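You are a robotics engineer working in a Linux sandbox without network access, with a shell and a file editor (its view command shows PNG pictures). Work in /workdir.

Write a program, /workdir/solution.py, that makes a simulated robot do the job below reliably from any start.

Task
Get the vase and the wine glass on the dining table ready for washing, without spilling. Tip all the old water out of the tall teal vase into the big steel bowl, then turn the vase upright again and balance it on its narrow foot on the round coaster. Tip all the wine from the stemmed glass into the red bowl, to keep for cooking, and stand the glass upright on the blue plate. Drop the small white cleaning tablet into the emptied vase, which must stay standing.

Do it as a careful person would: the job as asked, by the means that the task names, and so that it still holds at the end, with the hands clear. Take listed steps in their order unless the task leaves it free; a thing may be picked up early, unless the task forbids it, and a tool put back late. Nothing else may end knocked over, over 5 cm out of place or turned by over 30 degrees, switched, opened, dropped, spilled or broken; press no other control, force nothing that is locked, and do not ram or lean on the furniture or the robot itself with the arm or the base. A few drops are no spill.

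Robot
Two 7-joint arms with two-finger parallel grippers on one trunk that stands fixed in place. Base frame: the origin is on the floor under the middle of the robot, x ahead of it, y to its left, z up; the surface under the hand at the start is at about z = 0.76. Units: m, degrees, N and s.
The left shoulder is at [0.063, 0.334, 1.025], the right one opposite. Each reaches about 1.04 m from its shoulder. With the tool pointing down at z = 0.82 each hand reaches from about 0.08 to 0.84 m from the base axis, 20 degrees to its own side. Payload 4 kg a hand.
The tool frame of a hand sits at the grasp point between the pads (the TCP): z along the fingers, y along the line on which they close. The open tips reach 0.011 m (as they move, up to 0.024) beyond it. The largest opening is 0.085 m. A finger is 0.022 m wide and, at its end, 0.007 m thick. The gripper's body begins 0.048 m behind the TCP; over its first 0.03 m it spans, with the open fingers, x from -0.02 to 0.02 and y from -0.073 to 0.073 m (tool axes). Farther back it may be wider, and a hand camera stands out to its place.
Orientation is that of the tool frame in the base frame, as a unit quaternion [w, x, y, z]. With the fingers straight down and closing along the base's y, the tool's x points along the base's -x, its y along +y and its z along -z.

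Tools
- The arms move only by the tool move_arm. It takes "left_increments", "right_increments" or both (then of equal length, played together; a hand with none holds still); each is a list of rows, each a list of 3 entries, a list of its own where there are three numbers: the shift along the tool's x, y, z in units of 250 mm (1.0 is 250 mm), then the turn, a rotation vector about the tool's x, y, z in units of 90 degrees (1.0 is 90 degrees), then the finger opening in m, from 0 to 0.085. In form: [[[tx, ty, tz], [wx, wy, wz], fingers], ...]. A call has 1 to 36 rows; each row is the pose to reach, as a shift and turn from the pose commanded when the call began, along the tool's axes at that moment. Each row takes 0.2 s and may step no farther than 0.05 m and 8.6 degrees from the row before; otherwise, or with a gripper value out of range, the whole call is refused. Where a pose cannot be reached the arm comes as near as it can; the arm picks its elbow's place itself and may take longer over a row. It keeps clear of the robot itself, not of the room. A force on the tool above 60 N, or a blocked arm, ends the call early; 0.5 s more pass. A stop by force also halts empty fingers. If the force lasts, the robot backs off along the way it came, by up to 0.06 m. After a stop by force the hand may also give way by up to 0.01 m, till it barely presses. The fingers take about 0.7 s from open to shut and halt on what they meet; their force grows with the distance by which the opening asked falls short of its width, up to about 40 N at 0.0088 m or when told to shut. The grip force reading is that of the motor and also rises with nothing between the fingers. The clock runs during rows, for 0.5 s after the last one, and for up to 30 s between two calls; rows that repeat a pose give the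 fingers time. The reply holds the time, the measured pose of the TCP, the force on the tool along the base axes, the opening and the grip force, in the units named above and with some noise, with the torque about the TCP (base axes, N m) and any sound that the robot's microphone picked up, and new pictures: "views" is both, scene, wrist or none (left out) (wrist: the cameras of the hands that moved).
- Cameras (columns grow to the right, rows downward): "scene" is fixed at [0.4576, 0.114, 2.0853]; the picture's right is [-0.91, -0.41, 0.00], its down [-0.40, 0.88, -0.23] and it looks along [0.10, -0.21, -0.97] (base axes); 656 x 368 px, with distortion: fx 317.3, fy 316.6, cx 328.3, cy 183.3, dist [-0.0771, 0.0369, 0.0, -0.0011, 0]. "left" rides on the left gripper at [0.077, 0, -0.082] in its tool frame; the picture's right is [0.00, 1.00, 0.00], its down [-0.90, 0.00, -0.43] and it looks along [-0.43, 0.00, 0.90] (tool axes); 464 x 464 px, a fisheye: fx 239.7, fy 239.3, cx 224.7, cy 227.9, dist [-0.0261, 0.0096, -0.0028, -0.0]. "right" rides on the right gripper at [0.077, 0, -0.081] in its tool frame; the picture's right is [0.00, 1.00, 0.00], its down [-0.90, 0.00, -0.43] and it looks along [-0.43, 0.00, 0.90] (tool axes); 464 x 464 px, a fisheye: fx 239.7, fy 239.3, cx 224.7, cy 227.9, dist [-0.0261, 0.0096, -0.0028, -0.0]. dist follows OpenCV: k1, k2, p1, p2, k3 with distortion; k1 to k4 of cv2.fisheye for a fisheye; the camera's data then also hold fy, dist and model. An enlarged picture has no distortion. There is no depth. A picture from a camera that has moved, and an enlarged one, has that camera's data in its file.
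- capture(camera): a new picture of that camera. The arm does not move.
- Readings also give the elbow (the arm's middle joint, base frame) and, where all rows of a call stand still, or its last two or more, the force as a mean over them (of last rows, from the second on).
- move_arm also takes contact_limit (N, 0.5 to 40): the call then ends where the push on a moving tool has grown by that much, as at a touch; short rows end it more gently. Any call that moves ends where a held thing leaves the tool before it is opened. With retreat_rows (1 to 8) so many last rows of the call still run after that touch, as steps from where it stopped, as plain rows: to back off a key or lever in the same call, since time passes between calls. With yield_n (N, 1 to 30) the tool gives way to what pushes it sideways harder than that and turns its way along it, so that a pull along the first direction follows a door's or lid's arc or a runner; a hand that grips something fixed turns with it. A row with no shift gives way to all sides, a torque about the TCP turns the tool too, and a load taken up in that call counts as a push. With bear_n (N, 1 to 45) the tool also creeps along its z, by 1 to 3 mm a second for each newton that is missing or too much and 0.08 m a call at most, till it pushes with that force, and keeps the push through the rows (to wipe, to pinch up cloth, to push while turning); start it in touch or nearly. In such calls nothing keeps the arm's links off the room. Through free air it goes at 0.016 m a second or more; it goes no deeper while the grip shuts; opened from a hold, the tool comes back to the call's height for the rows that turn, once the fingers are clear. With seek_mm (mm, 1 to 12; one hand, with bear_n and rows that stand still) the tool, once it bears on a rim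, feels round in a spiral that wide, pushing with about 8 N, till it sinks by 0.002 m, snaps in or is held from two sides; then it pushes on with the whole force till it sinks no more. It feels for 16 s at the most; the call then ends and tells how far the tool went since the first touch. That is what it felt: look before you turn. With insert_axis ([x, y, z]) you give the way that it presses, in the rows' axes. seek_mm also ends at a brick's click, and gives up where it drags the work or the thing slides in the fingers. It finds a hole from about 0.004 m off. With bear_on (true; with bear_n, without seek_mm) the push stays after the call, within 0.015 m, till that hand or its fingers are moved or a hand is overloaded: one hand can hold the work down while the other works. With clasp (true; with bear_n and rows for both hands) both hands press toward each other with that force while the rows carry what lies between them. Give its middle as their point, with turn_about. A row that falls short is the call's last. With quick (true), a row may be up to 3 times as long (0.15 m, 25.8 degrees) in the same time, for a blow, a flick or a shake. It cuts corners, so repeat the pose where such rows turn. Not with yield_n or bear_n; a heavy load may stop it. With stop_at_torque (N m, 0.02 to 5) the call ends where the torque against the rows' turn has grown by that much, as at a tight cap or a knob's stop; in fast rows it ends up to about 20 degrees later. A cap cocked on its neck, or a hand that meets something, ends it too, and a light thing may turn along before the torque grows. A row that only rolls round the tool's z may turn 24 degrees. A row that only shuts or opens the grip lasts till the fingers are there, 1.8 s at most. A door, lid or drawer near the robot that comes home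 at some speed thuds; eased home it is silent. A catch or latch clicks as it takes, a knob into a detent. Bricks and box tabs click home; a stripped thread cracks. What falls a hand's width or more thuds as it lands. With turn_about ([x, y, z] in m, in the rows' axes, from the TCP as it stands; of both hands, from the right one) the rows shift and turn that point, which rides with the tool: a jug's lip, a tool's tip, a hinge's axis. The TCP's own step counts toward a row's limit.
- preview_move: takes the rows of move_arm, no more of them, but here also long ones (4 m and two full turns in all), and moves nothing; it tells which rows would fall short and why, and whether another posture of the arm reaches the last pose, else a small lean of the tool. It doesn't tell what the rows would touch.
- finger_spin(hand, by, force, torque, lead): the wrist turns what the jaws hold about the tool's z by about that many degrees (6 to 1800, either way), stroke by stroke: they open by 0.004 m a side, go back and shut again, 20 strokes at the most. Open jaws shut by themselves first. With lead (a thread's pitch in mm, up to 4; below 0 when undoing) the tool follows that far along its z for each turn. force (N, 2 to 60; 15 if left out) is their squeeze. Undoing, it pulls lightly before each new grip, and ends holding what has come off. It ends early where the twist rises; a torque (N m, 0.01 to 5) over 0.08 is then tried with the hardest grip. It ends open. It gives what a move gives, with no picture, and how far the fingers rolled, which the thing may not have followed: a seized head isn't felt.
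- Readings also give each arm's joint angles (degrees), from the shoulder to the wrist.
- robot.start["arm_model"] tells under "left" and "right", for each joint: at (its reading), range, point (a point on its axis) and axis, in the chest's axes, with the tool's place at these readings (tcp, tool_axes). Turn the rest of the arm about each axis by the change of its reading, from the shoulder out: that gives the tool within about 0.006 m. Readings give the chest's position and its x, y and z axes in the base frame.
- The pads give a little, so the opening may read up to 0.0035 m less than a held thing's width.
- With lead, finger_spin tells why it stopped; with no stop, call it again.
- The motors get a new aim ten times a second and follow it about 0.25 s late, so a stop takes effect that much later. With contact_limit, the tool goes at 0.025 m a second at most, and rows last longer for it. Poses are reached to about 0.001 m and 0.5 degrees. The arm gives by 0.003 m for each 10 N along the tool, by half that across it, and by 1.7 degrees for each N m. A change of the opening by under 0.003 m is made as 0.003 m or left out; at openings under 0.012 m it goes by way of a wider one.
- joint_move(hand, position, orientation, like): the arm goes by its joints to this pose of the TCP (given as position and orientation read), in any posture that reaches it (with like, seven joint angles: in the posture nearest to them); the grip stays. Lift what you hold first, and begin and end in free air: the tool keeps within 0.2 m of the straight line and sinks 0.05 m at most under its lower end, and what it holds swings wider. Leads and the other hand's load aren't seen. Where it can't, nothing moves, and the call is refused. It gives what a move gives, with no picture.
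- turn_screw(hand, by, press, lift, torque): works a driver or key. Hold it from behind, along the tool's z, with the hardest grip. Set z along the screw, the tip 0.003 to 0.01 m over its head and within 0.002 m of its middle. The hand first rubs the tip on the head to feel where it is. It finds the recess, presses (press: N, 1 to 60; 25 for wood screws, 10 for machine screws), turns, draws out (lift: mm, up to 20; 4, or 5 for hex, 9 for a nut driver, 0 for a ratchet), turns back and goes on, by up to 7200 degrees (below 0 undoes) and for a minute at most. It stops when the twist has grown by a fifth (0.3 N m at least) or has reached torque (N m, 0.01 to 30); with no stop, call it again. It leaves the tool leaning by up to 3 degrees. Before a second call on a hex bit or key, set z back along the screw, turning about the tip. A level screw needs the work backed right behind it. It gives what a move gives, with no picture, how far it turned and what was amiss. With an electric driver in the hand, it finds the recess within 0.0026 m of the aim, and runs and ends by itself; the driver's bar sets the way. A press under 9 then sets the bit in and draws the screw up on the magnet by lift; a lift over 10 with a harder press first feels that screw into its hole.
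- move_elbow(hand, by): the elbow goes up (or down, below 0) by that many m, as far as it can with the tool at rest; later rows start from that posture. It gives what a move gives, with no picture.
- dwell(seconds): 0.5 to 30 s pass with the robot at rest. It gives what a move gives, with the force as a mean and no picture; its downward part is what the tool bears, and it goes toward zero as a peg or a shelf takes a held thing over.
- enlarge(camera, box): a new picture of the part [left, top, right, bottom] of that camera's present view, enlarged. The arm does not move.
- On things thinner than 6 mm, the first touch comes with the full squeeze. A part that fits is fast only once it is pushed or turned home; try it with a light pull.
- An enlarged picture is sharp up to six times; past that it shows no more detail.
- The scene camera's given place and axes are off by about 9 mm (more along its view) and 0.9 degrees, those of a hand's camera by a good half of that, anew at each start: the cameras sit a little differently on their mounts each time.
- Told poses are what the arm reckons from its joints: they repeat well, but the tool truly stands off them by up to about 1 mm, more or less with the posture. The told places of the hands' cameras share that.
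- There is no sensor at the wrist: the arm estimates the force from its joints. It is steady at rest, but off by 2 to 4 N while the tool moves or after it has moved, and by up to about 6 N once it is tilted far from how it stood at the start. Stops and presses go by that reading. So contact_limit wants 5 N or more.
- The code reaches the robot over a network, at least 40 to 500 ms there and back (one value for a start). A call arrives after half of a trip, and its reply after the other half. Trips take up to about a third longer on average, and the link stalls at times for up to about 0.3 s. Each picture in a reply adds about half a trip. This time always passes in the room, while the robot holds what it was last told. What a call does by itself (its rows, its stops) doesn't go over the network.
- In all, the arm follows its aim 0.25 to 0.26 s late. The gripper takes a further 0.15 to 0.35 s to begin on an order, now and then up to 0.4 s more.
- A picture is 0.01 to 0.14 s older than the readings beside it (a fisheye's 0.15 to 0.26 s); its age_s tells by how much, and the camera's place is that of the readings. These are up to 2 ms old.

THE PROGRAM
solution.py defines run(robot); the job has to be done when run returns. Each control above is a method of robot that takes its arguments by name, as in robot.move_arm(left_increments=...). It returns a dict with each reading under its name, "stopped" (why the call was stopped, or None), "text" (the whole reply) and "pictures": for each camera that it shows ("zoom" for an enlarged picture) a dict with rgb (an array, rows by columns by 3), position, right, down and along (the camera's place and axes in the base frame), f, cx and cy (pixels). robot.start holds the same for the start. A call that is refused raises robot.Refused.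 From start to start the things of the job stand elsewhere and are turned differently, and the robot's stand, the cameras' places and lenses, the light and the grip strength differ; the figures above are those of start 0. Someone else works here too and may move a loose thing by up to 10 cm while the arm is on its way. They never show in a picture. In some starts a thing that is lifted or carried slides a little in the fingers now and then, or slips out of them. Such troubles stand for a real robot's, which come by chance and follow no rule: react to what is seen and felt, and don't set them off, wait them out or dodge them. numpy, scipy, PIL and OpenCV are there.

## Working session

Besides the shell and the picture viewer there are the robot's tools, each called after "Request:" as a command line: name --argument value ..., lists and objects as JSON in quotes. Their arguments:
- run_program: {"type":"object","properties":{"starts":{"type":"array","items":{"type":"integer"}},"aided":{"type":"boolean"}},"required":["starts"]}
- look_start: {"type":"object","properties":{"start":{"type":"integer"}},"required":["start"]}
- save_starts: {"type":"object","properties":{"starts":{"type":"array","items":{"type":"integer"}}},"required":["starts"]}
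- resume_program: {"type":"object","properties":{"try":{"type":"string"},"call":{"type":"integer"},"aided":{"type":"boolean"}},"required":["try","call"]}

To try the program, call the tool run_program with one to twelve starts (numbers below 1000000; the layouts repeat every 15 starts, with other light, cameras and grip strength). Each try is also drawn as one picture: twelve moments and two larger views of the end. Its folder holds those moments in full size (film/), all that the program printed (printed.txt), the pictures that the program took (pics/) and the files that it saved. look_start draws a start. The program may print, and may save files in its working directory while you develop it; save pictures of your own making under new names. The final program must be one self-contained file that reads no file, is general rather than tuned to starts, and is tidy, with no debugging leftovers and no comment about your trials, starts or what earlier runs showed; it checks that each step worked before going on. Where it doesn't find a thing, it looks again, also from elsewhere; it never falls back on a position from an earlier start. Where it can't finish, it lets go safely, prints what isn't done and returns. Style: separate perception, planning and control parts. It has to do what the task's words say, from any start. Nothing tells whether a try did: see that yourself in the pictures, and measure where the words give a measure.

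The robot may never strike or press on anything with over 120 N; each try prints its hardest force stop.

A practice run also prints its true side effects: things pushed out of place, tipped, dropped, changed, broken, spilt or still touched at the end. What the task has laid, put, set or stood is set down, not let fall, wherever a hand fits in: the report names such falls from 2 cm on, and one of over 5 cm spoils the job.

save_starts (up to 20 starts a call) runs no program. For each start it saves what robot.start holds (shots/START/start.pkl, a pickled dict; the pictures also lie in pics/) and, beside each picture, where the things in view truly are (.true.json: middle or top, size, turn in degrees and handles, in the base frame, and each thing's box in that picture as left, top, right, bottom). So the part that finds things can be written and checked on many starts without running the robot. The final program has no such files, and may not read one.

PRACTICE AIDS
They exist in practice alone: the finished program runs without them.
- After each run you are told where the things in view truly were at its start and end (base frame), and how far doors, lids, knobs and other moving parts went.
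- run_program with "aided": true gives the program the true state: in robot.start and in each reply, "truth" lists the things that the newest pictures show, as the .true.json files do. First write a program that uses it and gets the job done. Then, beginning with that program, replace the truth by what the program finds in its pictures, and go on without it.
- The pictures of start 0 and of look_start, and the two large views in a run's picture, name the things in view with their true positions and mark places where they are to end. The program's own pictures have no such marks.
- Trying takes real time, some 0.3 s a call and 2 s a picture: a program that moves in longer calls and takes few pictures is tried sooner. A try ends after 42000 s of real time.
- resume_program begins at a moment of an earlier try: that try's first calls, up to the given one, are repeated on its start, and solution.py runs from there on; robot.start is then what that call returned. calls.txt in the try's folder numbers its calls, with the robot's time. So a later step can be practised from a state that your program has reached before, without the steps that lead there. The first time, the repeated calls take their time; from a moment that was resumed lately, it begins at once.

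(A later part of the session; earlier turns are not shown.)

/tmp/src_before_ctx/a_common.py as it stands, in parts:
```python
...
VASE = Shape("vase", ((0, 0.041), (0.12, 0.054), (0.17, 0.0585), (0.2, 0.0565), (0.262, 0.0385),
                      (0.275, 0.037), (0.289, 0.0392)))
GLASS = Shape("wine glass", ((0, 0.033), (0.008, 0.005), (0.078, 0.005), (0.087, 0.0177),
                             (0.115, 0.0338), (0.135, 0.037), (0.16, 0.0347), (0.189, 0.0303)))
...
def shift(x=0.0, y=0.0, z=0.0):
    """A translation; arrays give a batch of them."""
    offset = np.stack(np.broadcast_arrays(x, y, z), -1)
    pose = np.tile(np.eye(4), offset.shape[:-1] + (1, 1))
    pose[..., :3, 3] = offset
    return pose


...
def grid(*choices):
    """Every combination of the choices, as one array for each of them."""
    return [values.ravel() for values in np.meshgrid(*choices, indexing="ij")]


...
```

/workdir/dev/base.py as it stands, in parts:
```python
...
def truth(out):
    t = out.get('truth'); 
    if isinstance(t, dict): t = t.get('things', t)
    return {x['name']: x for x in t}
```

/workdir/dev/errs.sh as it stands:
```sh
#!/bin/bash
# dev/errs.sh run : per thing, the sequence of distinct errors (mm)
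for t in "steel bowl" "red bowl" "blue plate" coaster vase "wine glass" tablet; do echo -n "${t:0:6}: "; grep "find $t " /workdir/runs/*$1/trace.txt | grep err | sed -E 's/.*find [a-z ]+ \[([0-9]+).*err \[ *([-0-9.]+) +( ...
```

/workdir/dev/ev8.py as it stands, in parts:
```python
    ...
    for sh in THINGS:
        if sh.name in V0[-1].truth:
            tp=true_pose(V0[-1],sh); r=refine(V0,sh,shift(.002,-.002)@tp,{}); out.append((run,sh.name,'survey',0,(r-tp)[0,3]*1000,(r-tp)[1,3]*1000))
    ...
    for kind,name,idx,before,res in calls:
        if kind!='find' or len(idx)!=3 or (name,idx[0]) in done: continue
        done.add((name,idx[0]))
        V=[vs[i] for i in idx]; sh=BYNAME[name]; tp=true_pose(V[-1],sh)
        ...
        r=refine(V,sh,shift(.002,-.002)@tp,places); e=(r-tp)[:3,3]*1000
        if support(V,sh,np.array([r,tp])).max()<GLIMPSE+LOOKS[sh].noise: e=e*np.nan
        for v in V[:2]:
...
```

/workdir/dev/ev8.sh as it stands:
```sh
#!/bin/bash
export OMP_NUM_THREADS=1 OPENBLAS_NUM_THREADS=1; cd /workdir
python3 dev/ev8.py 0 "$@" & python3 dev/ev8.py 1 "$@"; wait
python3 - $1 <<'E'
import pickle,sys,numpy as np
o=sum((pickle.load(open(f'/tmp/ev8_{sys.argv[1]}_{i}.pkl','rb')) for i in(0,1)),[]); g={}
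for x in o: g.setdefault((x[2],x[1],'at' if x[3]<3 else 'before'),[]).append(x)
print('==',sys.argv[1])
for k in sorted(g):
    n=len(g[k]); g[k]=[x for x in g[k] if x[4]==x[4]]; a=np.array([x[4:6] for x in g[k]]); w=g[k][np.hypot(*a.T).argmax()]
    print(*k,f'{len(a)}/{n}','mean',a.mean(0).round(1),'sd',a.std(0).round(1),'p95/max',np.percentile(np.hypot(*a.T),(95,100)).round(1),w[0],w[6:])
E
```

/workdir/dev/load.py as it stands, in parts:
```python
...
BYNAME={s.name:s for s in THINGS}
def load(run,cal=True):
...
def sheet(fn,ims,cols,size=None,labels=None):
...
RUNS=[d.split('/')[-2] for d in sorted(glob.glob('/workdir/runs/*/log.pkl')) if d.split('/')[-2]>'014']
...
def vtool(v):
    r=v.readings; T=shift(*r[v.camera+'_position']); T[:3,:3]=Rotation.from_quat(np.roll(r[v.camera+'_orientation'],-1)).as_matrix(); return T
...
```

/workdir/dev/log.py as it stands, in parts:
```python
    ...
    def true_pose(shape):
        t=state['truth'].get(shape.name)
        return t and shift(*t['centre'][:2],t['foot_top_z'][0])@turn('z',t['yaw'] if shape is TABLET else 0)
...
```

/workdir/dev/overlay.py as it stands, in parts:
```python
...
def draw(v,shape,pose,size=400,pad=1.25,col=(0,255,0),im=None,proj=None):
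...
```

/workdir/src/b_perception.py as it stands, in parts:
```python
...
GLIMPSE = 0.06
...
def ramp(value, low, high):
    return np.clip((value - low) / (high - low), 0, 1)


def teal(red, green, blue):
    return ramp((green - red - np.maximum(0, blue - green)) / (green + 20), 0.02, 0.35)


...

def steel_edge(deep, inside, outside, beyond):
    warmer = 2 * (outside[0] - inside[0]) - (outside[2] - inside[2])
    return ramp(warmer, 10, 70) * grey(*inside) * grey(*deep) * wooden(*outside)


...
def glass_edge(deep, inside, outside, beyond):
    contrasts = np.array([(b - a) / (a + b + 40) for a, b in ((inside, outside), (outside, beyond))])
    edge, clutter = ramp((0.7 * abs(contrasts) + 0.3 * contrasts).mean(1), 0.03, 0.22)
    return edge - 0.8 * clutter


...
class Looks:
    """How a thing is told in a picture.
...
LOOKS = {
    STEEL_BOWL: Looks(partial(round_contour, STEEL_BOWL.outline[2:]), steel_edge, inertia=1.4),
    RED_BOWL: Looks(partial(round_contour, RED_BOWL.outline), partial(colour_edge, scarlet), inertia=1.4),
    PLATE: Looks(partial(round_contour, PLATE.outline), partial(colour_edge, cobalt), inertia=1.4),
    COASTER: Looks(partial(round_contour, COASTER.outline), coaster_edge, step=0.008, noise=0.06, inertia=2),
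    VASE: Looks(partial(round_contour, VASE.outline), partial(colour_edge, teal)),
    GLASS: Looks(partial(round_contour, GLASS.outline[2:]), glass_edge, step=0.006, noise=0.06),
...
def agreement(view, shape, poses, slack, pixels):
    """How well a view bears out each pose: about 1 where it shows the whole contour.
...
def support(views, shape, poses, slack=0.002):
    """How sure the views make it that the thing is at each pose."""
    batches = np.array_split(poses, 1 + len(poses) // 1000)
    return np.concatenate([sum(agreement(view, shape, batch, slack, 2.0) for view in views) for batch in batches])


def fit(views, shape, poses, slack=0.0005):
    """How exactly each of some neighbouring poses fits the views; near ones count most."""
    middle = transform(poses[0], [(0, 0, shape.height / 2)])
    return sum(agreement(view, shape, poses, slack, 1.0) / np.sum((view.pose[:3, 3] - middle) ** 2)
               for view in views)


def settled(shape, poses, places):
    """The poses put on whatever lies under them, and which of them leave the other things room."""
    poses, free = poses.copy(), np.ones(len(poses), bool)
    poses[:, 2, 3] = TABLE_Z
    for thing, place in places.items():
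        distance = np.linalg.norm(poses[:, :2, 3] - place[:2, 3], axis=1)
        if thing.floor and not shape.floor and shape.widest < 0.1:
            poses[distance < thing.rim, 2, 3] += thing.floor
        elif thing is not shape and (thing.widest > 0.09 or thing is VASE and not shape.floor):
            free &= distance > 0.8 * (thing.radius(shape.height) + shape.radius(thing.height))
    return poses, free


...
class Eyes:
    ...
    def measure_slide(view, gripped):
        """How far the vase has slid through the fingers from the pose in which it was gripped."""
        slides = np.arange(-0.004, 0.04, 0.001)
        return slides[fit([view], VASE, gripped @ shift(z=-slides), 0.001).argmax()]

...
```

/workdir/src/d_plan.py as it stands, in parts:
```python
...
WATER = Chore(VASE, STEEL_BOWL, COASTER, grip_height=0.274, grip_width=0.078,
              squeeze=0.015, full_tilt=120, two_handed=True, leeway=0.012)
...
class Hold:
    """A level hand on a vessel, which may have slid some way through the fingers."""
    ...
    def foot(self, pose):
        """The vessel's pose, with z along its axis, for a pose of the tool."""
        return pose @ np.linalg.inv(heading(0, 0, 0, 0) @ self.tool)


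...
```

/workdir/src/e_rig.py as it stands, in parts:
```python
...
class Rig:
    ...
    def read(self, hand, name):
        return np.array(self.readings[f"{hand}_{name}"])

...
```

View /tmp/o.png

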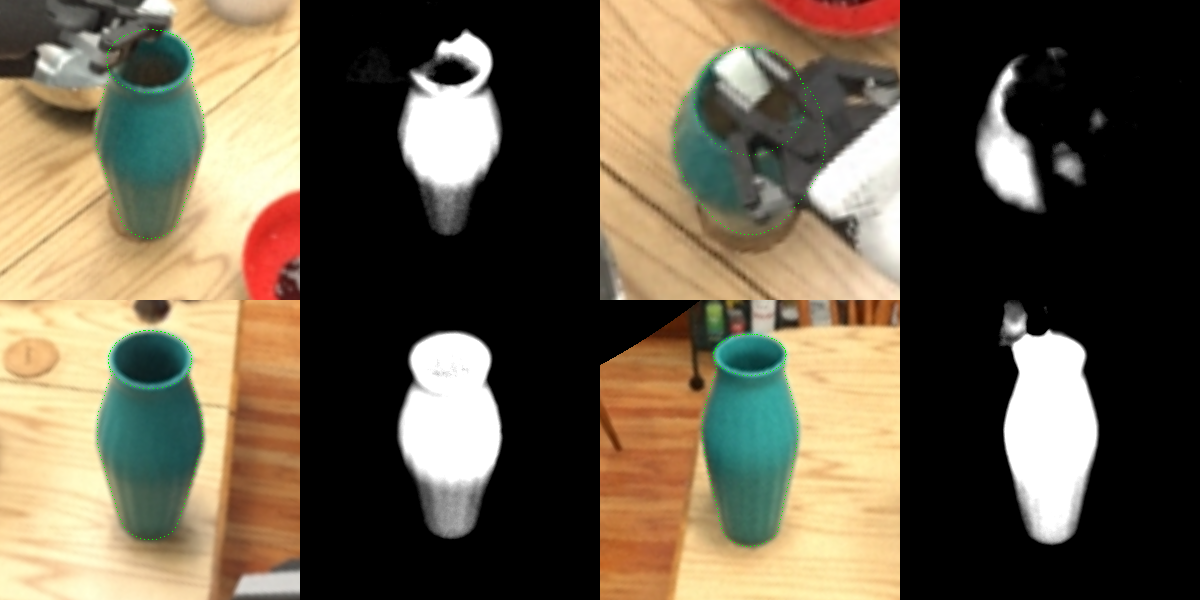

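```bash
cd /workdir && python3 - <<'EOF'
p='/workdir/src/b_perception.py'; s=open(p).read()
i=s.index('def fit('); j=s.index('def settled')
s=s[:i]+'''def fit(views, shape, poses, slack=0.0005):
    """How exactly each of some neighbouring poses fits all the views that show the thing."""
    return np.prod([agreement(view, shape, poses, slack, 1.0) + GLIMPSE for view in views], 0)


'''+s[j:]
open(p,'w').write(s)
s=open('/workdir/dev/ev8.py').read()
s=s.replace("if kind!='find' or len(idx)!=3","if kind!='find' or name not in globals().get('ONLY',BYNAME) or len(idx)!=3").replace("if sh.name in V0[-1].truth:","if sh.name in V0[-1].truth and sh.name in globals().get('ONLY',BYNAME):")
s=s.replace("        if support(V,sh,np.array([r,tp])).max()<","        sup=round(float(support(V,sh,np.array([r,tp])).max()),2)\n        if sup<").replace(",idx[0]))","@@").replace("(name@@","(name,idx[0]))").replace("@@",",idx[0],sup))")
open('/workdir/dev/ev8.py','w').write(s)
s=open('/workdir/dev/ev8.sh').read()
s=s.replace("w[0],w[6:])","w[0],w[6:],'sup',np.percentile([x[-1] for x in g[k]],(0,10,50)).round(2))")
open('/workdir/dev/ev8.sh','w').write(s)
EOF
cat > /tmp/r3.py <<'EOF'
def greenness(red,green,blue): return (green - red - np.maximum(0, blue - green)) / (green + 20)
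def vase_edge(deep,inside,outside,beyond):
    d,i,o=(greenness(*c) for c in (deep,inside,outside))
    return ramp(np.minimum(i,HI)-np.maximum(o,LO),A,B)*ramp(np.maximum(d,i),D0,D1)
LOOKS[VASE]=Looks(LOOKS[VASE].contour,vase_edge)
EOF
dev/ev8.sh v0 "ONLY=['vase']"; for p in "HI=.3;LO=-.12;A=0;B=.3;D0=0;D1=.12" "HI=.35;LO=-.15;A=0.03;B=.4;D0=0;D1=.1" "HI=.3;LO=-.08;A=0;B=.3;D0=0;D1=.1"; do dev/ev8.sh v1 "ONLY=['vase'];$p;exec(open('/tmp/r3.py').read())"; done; cat dev/ev4.py | head -40
```

```text
== v0
far vase at 188/188 mean [-0.1 -0. ] sd [1.2 1.4] p95/max [3.3 8.4] 014_start12 (43, 0.97) sup [0.49 0.82 1.14]
near vase at 17/17 mean [-0.  0.] sd [0.7 0.7] p95/max [1.7 2.2] 025_start9 (17, 0.4) sup [0.13 0.34 0.72]
near vase before 35/35 mean [ 0.1 -0.2] sd [0.8 0.9] p95/max [2.1 4. ] 014_start12 (27, 1.04) sup [0.62 0.74 1.02]
survey vase at 16/16 mean [0.9 0.5] sd [0.4 0.5] p95/max [1.7 1.8] 015_start4 () sup [-0.24 -0.08  0.43]
== v1
far vase at 188/188 mean [ 0.  -0.2] sd [1.  1.4] p95/max [3.3 5.2] 014_start12 (38, 1.44) sup [0.9  1.35 1.72]
near vase at 17/17 mean [ 0.2 -0.1] sd [1.2 0.9] p95/max [2.6 4.4] 025_start9 (17, 0.66) sup [0.38 0.63 1.16]
near vase before 35/35 mean [ 0.1 -0.2] sd [1.  0.9] p95/max [2.8 3.7] 014_start12 (27, 1.45) sup [1.18 1.24 1.66]
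survey vase at 16/16 mean [ 1. -0.] sd [0.5 0.5] p95/max [1.7 1.7] 015_start1 () sup [-1.23 -0.57  0.09]
== v1
far vase at 188/188 mean [-0.1 -0.1] sd [1.  1.2] p95/max [3.  6.5] 014_start12 (38, 1.27) sup [0.72 1.07 1.46]
near vase at 17/17 mean [ 0.2 -0.1] sd [0.9 0.8] p95/max [1.8 3.3] 025_start9 (17, 0.59) sup [0.29 0.51 0.89]
near vase before 35/35 mean [-0.  -0.2] sd [1.1 0.9] p95/max [2.8 4. ] 014_start12 (27, 1.29) sup [0.91 1.02 1.3 ]
survey vase at 16/16 mean [0.9 0.1] sd [0.4 0.6] p95/max [1.5 1.6] 015_start6 () sup [-1.27 -0.52  0.15]
== v1
far vase at 188/188 mean [ 0.  -0.4] sd [1.1 1.3] p95/max [3.2 6.3] 014_start12 (38, 1.39) sup [0.81 1.27 1.6 ]
near vase at 17/17 mean [ 0.2 -0.1] sd [1.2 0.8] p95/max [2.5 4.4] 025_start9 (17, 0.59) sup [0.32 0.56 1.08]
near vase before 35/35 mean [ 0.  -0.2] sd [1. 1.] p95/max [2.2 4. ] 014_start12 (27, 1.37) sup [1.05 1.17 1.55]
survey vase at 16/16 mean [1.2 0.1] sd [0.5 0.5] p95/max [1.8 2. ] 020_start7 () sup [-0.96 -0.57  0.14]
exec(open('/workdir/dev/overlay.py').read())
# held vessels: (views, hand, tool, true pose)
def held_sets(vs,sh):
    i=0
    while i<len(vs)-2:
        if [v.camera for v in vs[i:i+3]]==list(CAMERAS):
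            V=vs[i:i+3]; t=V[-1].truth[sh.name]; rd=V[0].readings
            for h in HANDS:
                T=tool_pose(rd,h); l=T[:3,:3].T@(t['centre']-T[:3,3])
                if rd[h+'_grasp_force']>5 and rd[h+'_opening']>.05 and np.linalg.norm(l-((-.14,0,0) if sh is VASE else(-.02,0,0)))<.04: yield V,h,T,t
            i+=3
        else: i+=1
if __name__=='__main__':
  for run in sys.argv[1:]:
    vs,calls,eyes=load(run); out=[]; ims=[]; lab=[]
    for V,h,T,t in held_sets(vs,GLASS):
        if abs(T[2,1])>.2: continue
        own=[v for v in V if v.camera==h]; H=.106 if run>'02' else .121
        pitch=np.degrees(np.arcsin(-T[2,2])); base=np.linalg.inv(heading(0,0,0,0)@shift(H,0,.002)@turn('y',-pitch))
        s,p,d=grid(np.arange(-.02,.03,.002),np.arange(-24,25,2.),np.arange(-.009,.01,.003)); P=T@shift(z=d)@turn('y',p)@base@shift(z=-s)
        sc=np.concatenate([agreement(own[0],GLASS,B,.0012,1.) for B in np.array_split(P,5)]); b=sc.argmax(); r=P[b]; b0=(sc*(abs(d)<1e-6)).argmax()
        e=T[:3,:3].T@((r@shift(z=.095))[:3,3]-t['centre'])*1000
        out.append(f"{V[0].index}: {p[b]:.0f},{p[b0]:.0f}/{t['tilt']} e{e[0]:.0f},{e[2]:.0f} s{sc[b]:.2f}|"); ims.append(draw(own[0],GLASS,r,200,1.0)); lab.append(run[4:]+' '+out[-1][:12])
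    print(run[:3],run[9:].ljust(2),*out); pickle.dump((ims,lab),open(f'/tmp/ims_{run}.pkl','wb'))
```

```bash
cd /workdir && cat > dev/ev9.py <<'EOF'
"""measure_slide errors"""
exec(open('/workdir/dev/load.py').read())
if len(sys.argv)>1: exec(sys.argv[1])
E=[]
for run in [r for r in RUNS if r[:3] in('014','015','020','021','025') or r[:3]>'025']:
    vs,calls,eyes=load(run); out=[]
    for v in vs:
        if v.camera=='scene' or not v.truth: continue
        T=vtool(v); t=v.truth['vase']; l=T[:3,:3].T@(t['centre']-T[:3,3]); rd=v.readings
        if rd[v.camera+'_grasp_force']>5 and rd[v.camera+'_opening']>.07 and np.linalg.norm(l-(-.14,0,0))<.04:
            g=Hold(v.camera,WATER).foot(T); true=.145-(np.linalg.inv(g)@[*t['centre'],1])[2]; r=eyes.measure_slide(v,g)
            out.append(f'{r*1000:.0f}/{true*1000:.0f}'); E.append(r-true)
    print(run,*out)
print(np.mean(E)*1000,np.std(E)*1000,np.abs(E).max()*1000)
EOF
python3 dev/ev9.py | tail -1; python3 - <<'EOF'
p='/workdir/src/b_perception.py'; s=open(p).read()
s=s.replace("return ramp((green - red - np.maximum(0, blue - green)) / (green + 20), 0.02, 0.35)","return np.clip((green - red - np.maximum(0, blue - green)) / (green + 20), -0.15, 0.35)")
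s=s.replace('''def steel_edge(''','''def vase_edge(deep, inside, outside, beyond):
    deep, inside, outside = teal(*deep), teal(*inside), teal(*outside)
    return ramp(inside - outside, 0.03, 0.4) * ramp(np.maximum(deep, inside), 0, 0.1)


def steel_edge(''')
s=s.replace("partial(colour_edge, teal))","vase_edge)")
open(p,'w').write(s)
EOF
python3 dev/ev9.py; cat dev/par.sh dev/ev2.py dev/ev2b.py dev/ev3.py dev/ev3b.py
```

```text
-0.31611027313116197 1.1406697716847014 4.100000000000073
014_start12 0/-0 0/0 1/2 0/0 0/1
014_start40 0/1 1/1 2/2 1/0 1/1
015_start0 -2/-0 -1/-0 -1/0 0/1 0/1
015_start1 22/22 25/26 24/25 25/26 25/26
015_start13 0/-0 0/0 2/2 0/1 0/1
015_start2 1/-0 0/1 0/0 -1/-0 -1/0
015_start3 0/1 0/0 0/1 0/-0 0/0
015_start4 0/0 1/1 2/2 2/0 9/7 -1/0 0/-0
015_start5 21/21 -1/-1 2/1 1/1 2/2 2/1
015_start6 23/25 23/25 24/26 24/26 -1/1 -1/0
020_start7 -1/-0 -1/-1 -1/-0 -2/-1 0/-1 -2/-1 -1/-1
021_start5 -1/-0 0/1 0/1 0/1 0/1 8/7 7/7
021_start8 -1/-0 0/0 0/-0 -1/-0 0/1 3/4 2/4 3/3
025_start11 -1/0 -1/-0 -1/-0 -1/-1 2/1 8/6 8/6
025_start20 -1/1 -1/1 -1/1 -1/1 -1/0 -1/0 -1/0
025_start9 -2/-0 -3/1 -3/1 -2/0 -2/2
-0.6003207994469516 1.1015992127373362 4.100000000000073
#!/bin/bash
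# dev/par.sh script : runs script on all logged runs, two at a time
export OMP_NUM_THREADS=1 OPENBLAS_NUM_THREADS=1; cd /workdir
ls runs/*/log.pkl | cut -d/ -f2 | awk -v a=${FROM:-014} '$1>a' | xargs -P2 -n1 python3 "$@" 2>&1 | tail -${N:-12}
"""replays the logged find calls in order"""
exec(open('/workdir/dev/overlay.py').read())
for run in sys.argv[1:]:
    vs,calls,eyes=load(run); out=[]; places={}; held=set(); t0=time.time()
    for kind,name,idx,before,res in calls:
        if kind=='track': held.add(name)
        if kind!='find': continue
        for n in held: places[BYNAME[n]]=before[n]
        held.discard(name)
        sh=BYNAME[name]; V=[vs[i] for i in idx]; tp=true_pose(V[-1],sh); old=places.get(sh)
        r=eyes.find(sh,V,places)
        if r is not None: places[sh]=r
        elif old is not None and pose_gap(old,tp)[0]>.1: places[sh]=tp
        out.append((run,name,idx,tp,r,support(V,sh,tp[None],.002)[0],V[-1].truth[name]['tilt'],vtool(V[0]) if len(V)==1 else None,old))
    pickle.dump(out,open(f'/workdir/dev/cache/ev2_{run}.pkl','wb')); print(run,round(time.time()-t0),end='; ')
exec(open('/workdir/dev/overlay.py').read())
R=[r for f in sorted(glob.glob('/workdir/dev/cache/ev2_*.pkl')) for r in pickle.load(open(f,'rb'))]
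rows={}
for run,name,idx,tp,r,s,tilt,T,old in R:
    if r is None: t=f'[{idx[0]}:{s:.2f}]'
    elif T is None: t=f'{np.linalg.norm((r-tp)[:2,3])*1000:.0f}'
    else: e=(r-tp)[:3,3]*1000; t=f'({e@T[:3,1]:.1f},{e@np.cross([0,0,1],T[:3,1]):.0f})'
    if r is not None and name=='tablet':
        a=(np.degrees(np.arctan2(r[1,0],r[0,0])-np.arctan2(tp[1,0],tp[0,0]))+90)%180-90
        if abs(a)>4: t+=f'/{a:.0f}'
    rows.setdefault((name,run),[]).append(t+('T' if tilt>1 else ''))
for k in sorted(rows):
    if not sys.argv[1:] or k[0][:4] in sys.argv[1:]: print(k[0][:4],k[1][9:].ljust(3),*rows[k])
"""the known place is put off the truth: is the move noticed?"""
exec(open('/workdir/dev/overlay.py').read())
for run in sys.argv[1:]:
    vs,calls,eyes=load(run); out=[]; rng=np.random.default_rng(1)
    for kind,name,idx,before,res in calls:
        if kind!='find' or len(idx)==8: continue
        sh=BYNAME[name]; V=[vs[i] for i in idx]; tp=true_pose(V[-1],sh)
        if V[-1].truth[name]['tilt']>1: continue
        if len(V)==1: V.append([v for v in vs[:idx[0]] if v.camera==other(V[0].camera)][-1])
        if sh is COASTER and pose_gap(tp,true_pose(V[-1],VASE))[0]<.03: continue
        for d in (0,.012,.025,.05,.1):
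            places={BYNAME[k]:p for k,p in before.items()}; a=rng.uniform(0,7); places[sh]=shift(d*np.cos(a),d*np.sin(a))@tp
            r=eyes.find(sh,V,places); out.append((run,name,idx,d,None if r is None else np.linalg.norm((r-tp)[:2,3])))
    pickle.dump(out,open(f'/workdir/dev/cache/ev3_{run}.pkl','wb'))
exec(open('/workdir/dev/overlay.py').read())
R=[r for f in sorted(glob.glob('/workdir/dev/cache/ev3_*.pkl')) for r in pickle.load(open(f,'rb'))]
for sh in THINGS:
    for d in (0,.012,.025,.05,.1):
        rows=[r for r in R if r[1]==sh.name and r[3]==d]; e=np.array([r[4] for r in rows if r[4] is not None])*1000
        print(sh.name.ljust(10),d,len(rows),'none',len(rows)-len(e),'err',np.percentile(e,(50,90,100)).round(1),[(r[0][9:],r[2][0],round(r[4]*1000)) for r in rows if r[4] and r[4]>(.015 if sh.widest>.09 else .008)][:8])
```

```bash
cd /workdir && export OMP_NUM_THREADS=1 OPENBLAS_NUM_THREADS=1; echo 020_start7 021_start5 021_start8 025_start9 025_start11 025_start20 | xargs -P2 -n1 python3 dev/ev2.py; echo; python3 dev/ev2b.py | python3 -c "
import sys,itertools
for l in sys.stdin:
    w=l.split(); print(*w[:2],*[k for k,_ in itertools.groupby(w[2:])])"; time (echo 025_start9 025_start11 | xargs -P2 -n1 python3 dev/ev3.py); python3 dev/ev3b.py
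```

```text
020_start7 17; 021_start5 19; 025_start9 17; 021_start8 20; 025_start11 17; 025_start20 17; 
blue 7 1
blue 5 5 4 1 2 5 2
blue 8 5 3 6 4
blue 11 3 5 4 1
blue 20 1 5 2
blue 9 3 6 2 6 3
coas 7 2 [23:0.09] [26:0.00] [29:0.04] 2 [38:0.06] [41:0.04] [74:0.05] [97:0.02]
coas 5 0 [38:0.03] [41:0.01] [74:0.01] [89:0.01] [112:0.02]
coas 8 2 [44:0.03] [47:0.01] 2 [56:0.00] [59:0.05] [92:0.04] [115:0.05]
coas 11 1 3 [29:0.01] 3
coas 20 1 [38:0.05] [41:0.12] 1
coas 9 1 [26:0.00] [29:0.00] [32:0.06] [35:0.06] [68:0.08] [91:0.06]
red 7 2
red 5 1 2 1
red 8 2 1
red 11 1
red 20 1
red 9 1 4 2 5 3
stee 7 2 1 2
stee 5 2 4 2 3
stee 8 3 4 3
stee 11 3 6 3
stee 20 5
stee 9 2 3 4 1 4 3
tabl 7 2 1/-7 2 1 2 1
tabl 5 1 2 [26:0.03] [29:0.00] 2 1 0 2 1 0
tabl 8 1 3 1/8 2/-5 1 2 1/4 2 1
tabl 11 3/-4 2 1 3/6 1 2
tabl 20 1 [26:0.04] 0 2/-5 1 0
tabl 9 1 3/-30 1 0
vase 7 1 [41:1.97] 1 3 2 1
vase 5 1 0 [41:1.91] 0 1
vase 8 1 [59:1.81] 2 1
vase 11 1 [41:1.48] 1 0
vase 20 2 [41:2.09] 2 1
vase 9 1 3 2 [35:1.77] 2 0 1
wine 7 1 2 111 1 110 [35:0.19] 113 2 0 1 2 190 [77:0.73] 1 2 3 1
wine 5 1 6 2 1 2 [32:0.11] 2 132 0 1 [74:0.45] 1
wine 8 1 [92:0.80] 0 1
wine 11 0 2 1 [74:0.66] 1
wine 20 1 4 6 4 0 4 3 0 [74:0.60] 1
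wine 9 1 3 [68:0.59] 3
steel bowl 0 58 none 0 err [3.1 4.  6.4] []
steel bowl 0.012 58 none 0 err [3.3 4.  6.4] []
steel bowl 0.025 58 none 0 err [3.  3.9 6.4] []
steel bowl 0.05 58 none 0 err [3.2 4.1 6.4] []
steel bowl 0.1 58 none 0 err [3.2 4.1 6.4] []
red bowl   0 58 none 0 err [0.  3.9 4.7] []
red bowl   0.012 58 none 0 err [1.9 3.6 4.7] []
red bowl   0.025 58 none 0 err [1.9 4.  6.8] []
red bowl   0.05 58 none 0 err [2.1 4.  6.8] []
red bowl   0.1 58 none 0 err [2.1 4.  6.8] []
blue plate 0 58 none 0 err [3.4 5.4 6.3] []
blue plate 0.012 58 none 0 err [3.5 5.5 6.3] []
blue plate 0.025 58 none 1 err [3.6 5.7 7.4] []
blue plate 0.05 58 none 1 err [3.6 6.  7.4] []
blue plate 0.1 58 none 1 err [3.6 6.  7.4] []
coaster    0 20 none 4 err [0.  0.  3.1] []
coaster    0.012 20 none 4 err [1.6 2.9 3.6] []
coaster    0.025 20 none 5 err [1.6 2.9 3.6] []
coaster    0.05 20 none 5 err [1.6 2.9 3.6] []
coaster    0.1 20 none 5 err [1.6 2.9 3.6] []
vase       0 46 none 0 err [0.  2.3 3.5] []
vase       0.012 46 none 0 err [1.3 2.3 3.1] []
vase       0.025 46 none 0 err [1.3 2.3 3.3] []
vase       0.05 46 none 0 err [1.3 2.3 3.5] []
vase       0.1 46 none 0 err [1.3 2.3 3.5] []
wine glass 0 46 none 0 err [1.  2.9 3.1] []
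wine glass 0.012 46 none 0 err [1.4 2.8 3. ] []
wine glass 0.025 46 none 3 err [  1.4   2.9 109.6] [('9', 47, 110)]
wine glass 0.05 46 none 3 err [  1.4   2.9 109.6] [('9', 47, 110)]
wine glass 0.1 46 none 3 err [  1.4   2.9 109.6] [('9', 47, 110)]
tablet     0 50 none 0 err [1.7 2.9 3.2] []
tablet     0.012 50 none 0 err [1.5 2.8 3.2] []
tablet     0.025 50 none 0 err [1.4 2.9 3.2] []
tablet     0.05 50 none 0 err [1.4 2.9 3.2] []
tablet     0.1 50 none 0 err [1.4 2.9 3.2] []
real	0m55.514s
user	1m45.805s
sys	0m0.354s
```

```bash
cd /workdir && dev/errs.sh 020_start7 | grep wine; cat > /tmp/t.py <<'EOF'
exec(open('/workdir/dev/overlay.py').read())
R=[r for f in sorted(glob.glob('/workdir/dev/cache/ev2_*.pkl')) for r in pickle.load(open(f,'rb'))]
ims=[];lab=[];C={}
for run,name,idx,tp,r,s,tilt,T,old in R:
    if r is not None and np.linalg.norm((r-tp)[:2,3])>.02:
        if run not in C: C[run]=load(run)[0]
        V=[C[run][i] for i in idx]; print(run,idx,r[:3,3],tp[:3,3],support(V,GLASS,np.array([r,tp])))
        for p in (r,tp):
            for v in V: ims.append(draw(v,GLASS,p,200,1.5)); lab.append(f'{v.index} {agreement(v,GLASS,p[None],.002,2)[0]:.2f}')
sheet('/tmp/o.png',ims,6,None,lab)
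EOF
python3 /tmp/t.py
```

```text
wine g: 0:(0,-1) 44:(1,-2) 47:(0,-4) 50:(0,-7) 53:(-1,-6) 74:(-2,-1) 90:(0,-4) 97:(-1,-1) 
020_start7 [23, 24, 25] [ 0.431 -0.114  0.767] [ 0.466 -0.219  0.76 ] [0.44  0.044]
020_start7 [26, 27, 28] [ 0.431 -0.114  0.767] [ 0.466 -0.219  0.76 ] [0.417 0.044]
020_start7 [32, 33, 34] [ 0.431 -0.114  0.767] [ 0.466 -0.219  0.76 ] [0.697 0.05 ]
020_start7 [38, 39, 40] [ 0.401 -0.127  0.767] [ 0.466 -0.219  0.76 ] [0.582 0.237]
020_start7 [74, 75, 76] [ 0.474 -0.229  0.76 ] [ 0.445 -0.417  0.765] [0.124 0.819]
021_start5 [38, 39, 40] [ 0.492 -0.212  0.767] [ 0.402 -0.309  0.76 ] [0.533 0.302]
```

View /tmp/o.png

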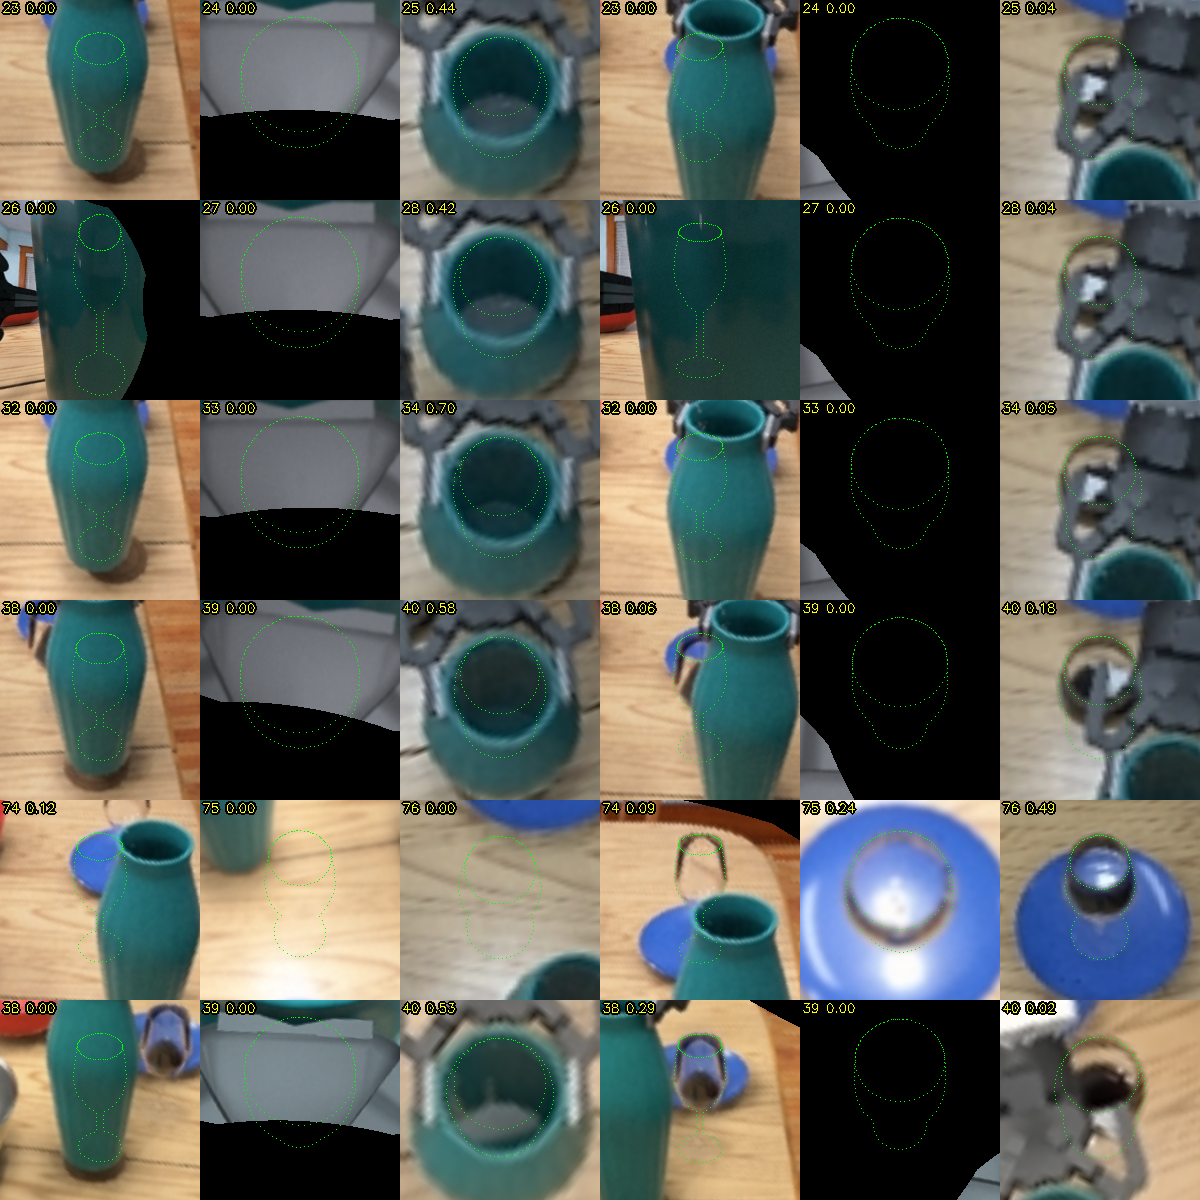

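```bash
cd /workdir && python3 - <<'EOF'
p='/workdir/src/b_perception.py'; s=open(p).read()
s=s.replace('''    return edge - 0.8 * clutter
''','''    return edge * ramp(np.minimum(teal(*inside), teal(*outside)), 0.15, 0.05) - 0.8 * clutter
''')
open(p,'w').write(s)
EOF
export OMP_NUM_THREADS=1 OPENBLAS_NUM_THREADS=1; echo 020_start7 021_start5 021_start8 025_start9 025_start11 025_start20 | xargs -P2 -n1 python3 dev/ev2.py; echo; python3 dev/ev2b.py wine | python3 -c "
import sys,itertools
for l in sys.stdin:
    w=l.split(); print(*w[:2],*[k for k,_ in itertools.groupby(w[2:])])"; python3 dev/ev2b.py tabl | tail -1; sed "s/if kind!='find' or/if name!='wine glass' or kind!='find' or/; s/np.linalg.norm((r-tp)\[:2,3\])))/np.linalg.norm((r-tp)[:2,3]),r,tp))/" dev/ev3.py > /tmp/ev3g.py;  echo 020_start7 021_start5 021_start8 025_start9 025_start11 025_start20 | xargs -P2 -n1 python3 /tmp/ev3g.py; cat > /tmp/t.py <<'EOF'
exec(open('/workdir/dev/overlay.py').read())
R=[r for f in sorted(glob.glob('/workdir/dev/cache/ev3_*.pkl')) for r in pickle.load(open(f,'rb'))]
ims=[];lab=[];C={}
for d in (0,.012,.025,.05,.1): print(d,sum(r[3]==d for r in R),[(r[0][9:],r[2][0]) for r in R if r[3]==d and r[4] is None])
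for run,name,idx,d,e,r,tp in R:
    if r is not None and e>.01:
        if run not in C: C[run]=load(run)[0]
        V=[C[run][i] for i in idx]; print(run,idx,d,e,r[:3,3],tp[:3,3],support(V,GLASS,np.array([r,tp])))
        if (run,idx[0]) in C: continue
        C[run,idx[0]]=1
        for p in (r,tp):
            for v in V: ims.append(draw(v,GLASS,p,200,1.5)); lab.append(f'{v.index} {agreement(v,GLASS,p[None],.002,2)[0]:.2f}')
if ims: sheet('/tmp/o.png',ims,6,None,lab)
EOF
python3 /tmp/t.py
```

```text
020_start7 17; 021_start5 19; 025_start9 16; 021_start8 19; 025_start11 17; 025_start20 17; 
wine 7 1 2 [23:0.04] [26:0.04] 1 [32:0.05] 4 2 0 1 2 193 [77:0.73] 1 2 3 1
wine 5 1 6 2 1 2 [32:0.11] 2 1 [74:0.45] 1
wine 8 1 [92:0.80] 0 1
wine 11 0 2 1 [74:0.66] 1
wine 20 1 4 7 1 3 1 [74:0.60] 1
wine 9 1 3 [68:0.59] 3
tabl 9   1 1 1 1 1 1 1 1 1 1 1 1 1 1 1 1 3/-30 1 1 1 1 1 0 0 0
0 153 [('7', 23), ('7', 26), ('7', 32), ('5', 23), ('5', 26), ('5', 32)]
0.012 153 [('7', 23), ('7', 26), ('7', 32), ('5', 32), ('20', 50)]
0.025 153 [('7', 23), ('7', 26), ('7', 32), ('5', 8), ('5', 11), ('5', 26), ('5', 29), ('5', 32), ('11', 23), ('11', 26), ('11', 32), ('20', 23), ('20', 26), ('20', 32), ('20', 35), ('20', 38), ('20', 50), ('20', 53)]
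0.05 153 [('7', 23), ('7', 26), ('7', 32), ('7', 35), ('7', 38), ('5', 8), ('5', 11), ('5', 23), ('5', 26), ('5', 29), ('5', 32), ('11', 23), ('11', 26), ('11', 32), ('20', 23), ('20', 26), ('20', 32), ('20', 35), ('20', 38), ('20', 47), ('20', 53)]
0.1 153 [('7', 23), ('7', 26), ('7', 32), ('7', 35), ('7', 38), ('5', 8), ('5', 11), ('5', 23), ('5', 26), ('5', 29), ('5', 32), ('5', 35), ('11', 23), ('11', 26), ('11', 32), ('20', 23), ('20', 26), ('20', 32), ('20', 35), ('20', 38), ('20', 47), ('20', 50), ('20', 53)]
020_start7 [35, 36, 37] 0.025 0.014585753118458358 [ 0.478 -0.228  0.76 ] [ 0.466 -0.219  0.76 ] [0.161 0.192]
020_start7 [38, 39, 40] 0.025 0.0216605264446109 [ 0.463 -0.198  0.76 ] [ 0.466 -0.219  0.76 ] [0.246 0.236]
021_start5 [23, 24, 25] 0.025 0.016844919514237413 [ 0.392 -0.295  0.76 ] [ 0.402 -0.309  0.76 ] [0.312 0.111]
021_start5 [35, 36, 37] 0.025 0.020398979961769023 [ 0.404 -0.329  0.76 ] [ 0.402 -0.309  0.76 ] [0.126 0.279]
021_start5 [35, 36, 37] 0.05 0.05637253833986356 [ 0.424 -0.257  0.76 ] [ 0.402 -0.309  0.76 ] [0.143 0.279]
021_start5 [38, 39, 40] 0.025 0.01880436009410046 [ 0.401 -0.328  0.76 ] [ 0.402 -0.309  0.76 ] [0.446 0.302]
021_start5 [38, 39, 40] 0.05 0.01880436009410046 [ 0.401 -0.328  0.76 ] [ 0.402 -0.309  0.76 ] [0.446 0.302]
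021_start5 [38, 39, 40] 0.1 0.01880436009410046 [ 0.401 -0.328  0.76 ] [ 0.402 -0.309  0.76 ] [0.446 0.302]
025_start20 [26, 27, 28] 0.012 0.011999999999999992 [ 0.41 -0.3   0.76] [ 0.402 -0.309  0.76 ] [0.185 0.386]
025_start20 [47, 48, 49] 0.025 0.0280186657839963 [ 0.398 -0.337  0.76 ] [ 0.402 -0.309  0.76 ] [0.313 0.411]
025_start20 [50, 51, 52] 0.05 0.06006681796581393 [ 0.345 -0.289  0.76 ] [ 0.402 -0.309  0.76 ] [0.132 0.292]
025_start20 [53, 54, 55] 0.012 0.010198533793681448 [ 0.394 -0.316  0.76 ] [ 0.402 -0.309  0.76 ] [0.08  0.224]
025_start9 [47, 48, 49] 0.025 0.10946065738791085 [ 0.44  -0.326  0.76 ] [ 0.481 -0.225  0.76 ] [0.451 0.584]
025_start9 [47, 48, 49] 0.05 0.10946065738791085 [ 0.44  -0.326  0.76 ] [ 0.481 -0.225  0.76 ] [0.451 0.584]
```

```bash
cd /workdir && cat > /tmp/t.py <<'EOF'
exec(open('/workdir/dev/overlay.py').read())
ims=[];lab=[];C={}
for run,i0,sh in (('025_start20',44,GLASS),('025_start20',47,GLASS),('025_start20',50,GLASS),('025_start20',53,GLASS),('025_start9',47,GLASS)):
    if run not in C: C[run]=load(run)[0]
    vs=C[run]; V=vs[i0:i0+3]; tp=true_pose(V[-1],sh)
    x,y=grid(*[np.arange(-.024,.0241,.001)]*2)
    for v in V:
        ims.append(draw(v,sh,tp,210,1.5)); lab.append(f'{run[4:]} {v.index}')
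    for v in V:
        f=fit([v],sh,shift(x,y)@tp).reshape(49,49); ims.append(cv2.resize(f/(f.max()+1e-9)*255,(210,210))); lab.append(f'max {f.max():.2f} a {agreement(v,sh,tp[None],.002,2)[0]:.2f}')
sheet('/tmp/o.png',ims,6,None,lab)
EOF
python3 /tmp/t.py
```

```text
(no output)
```

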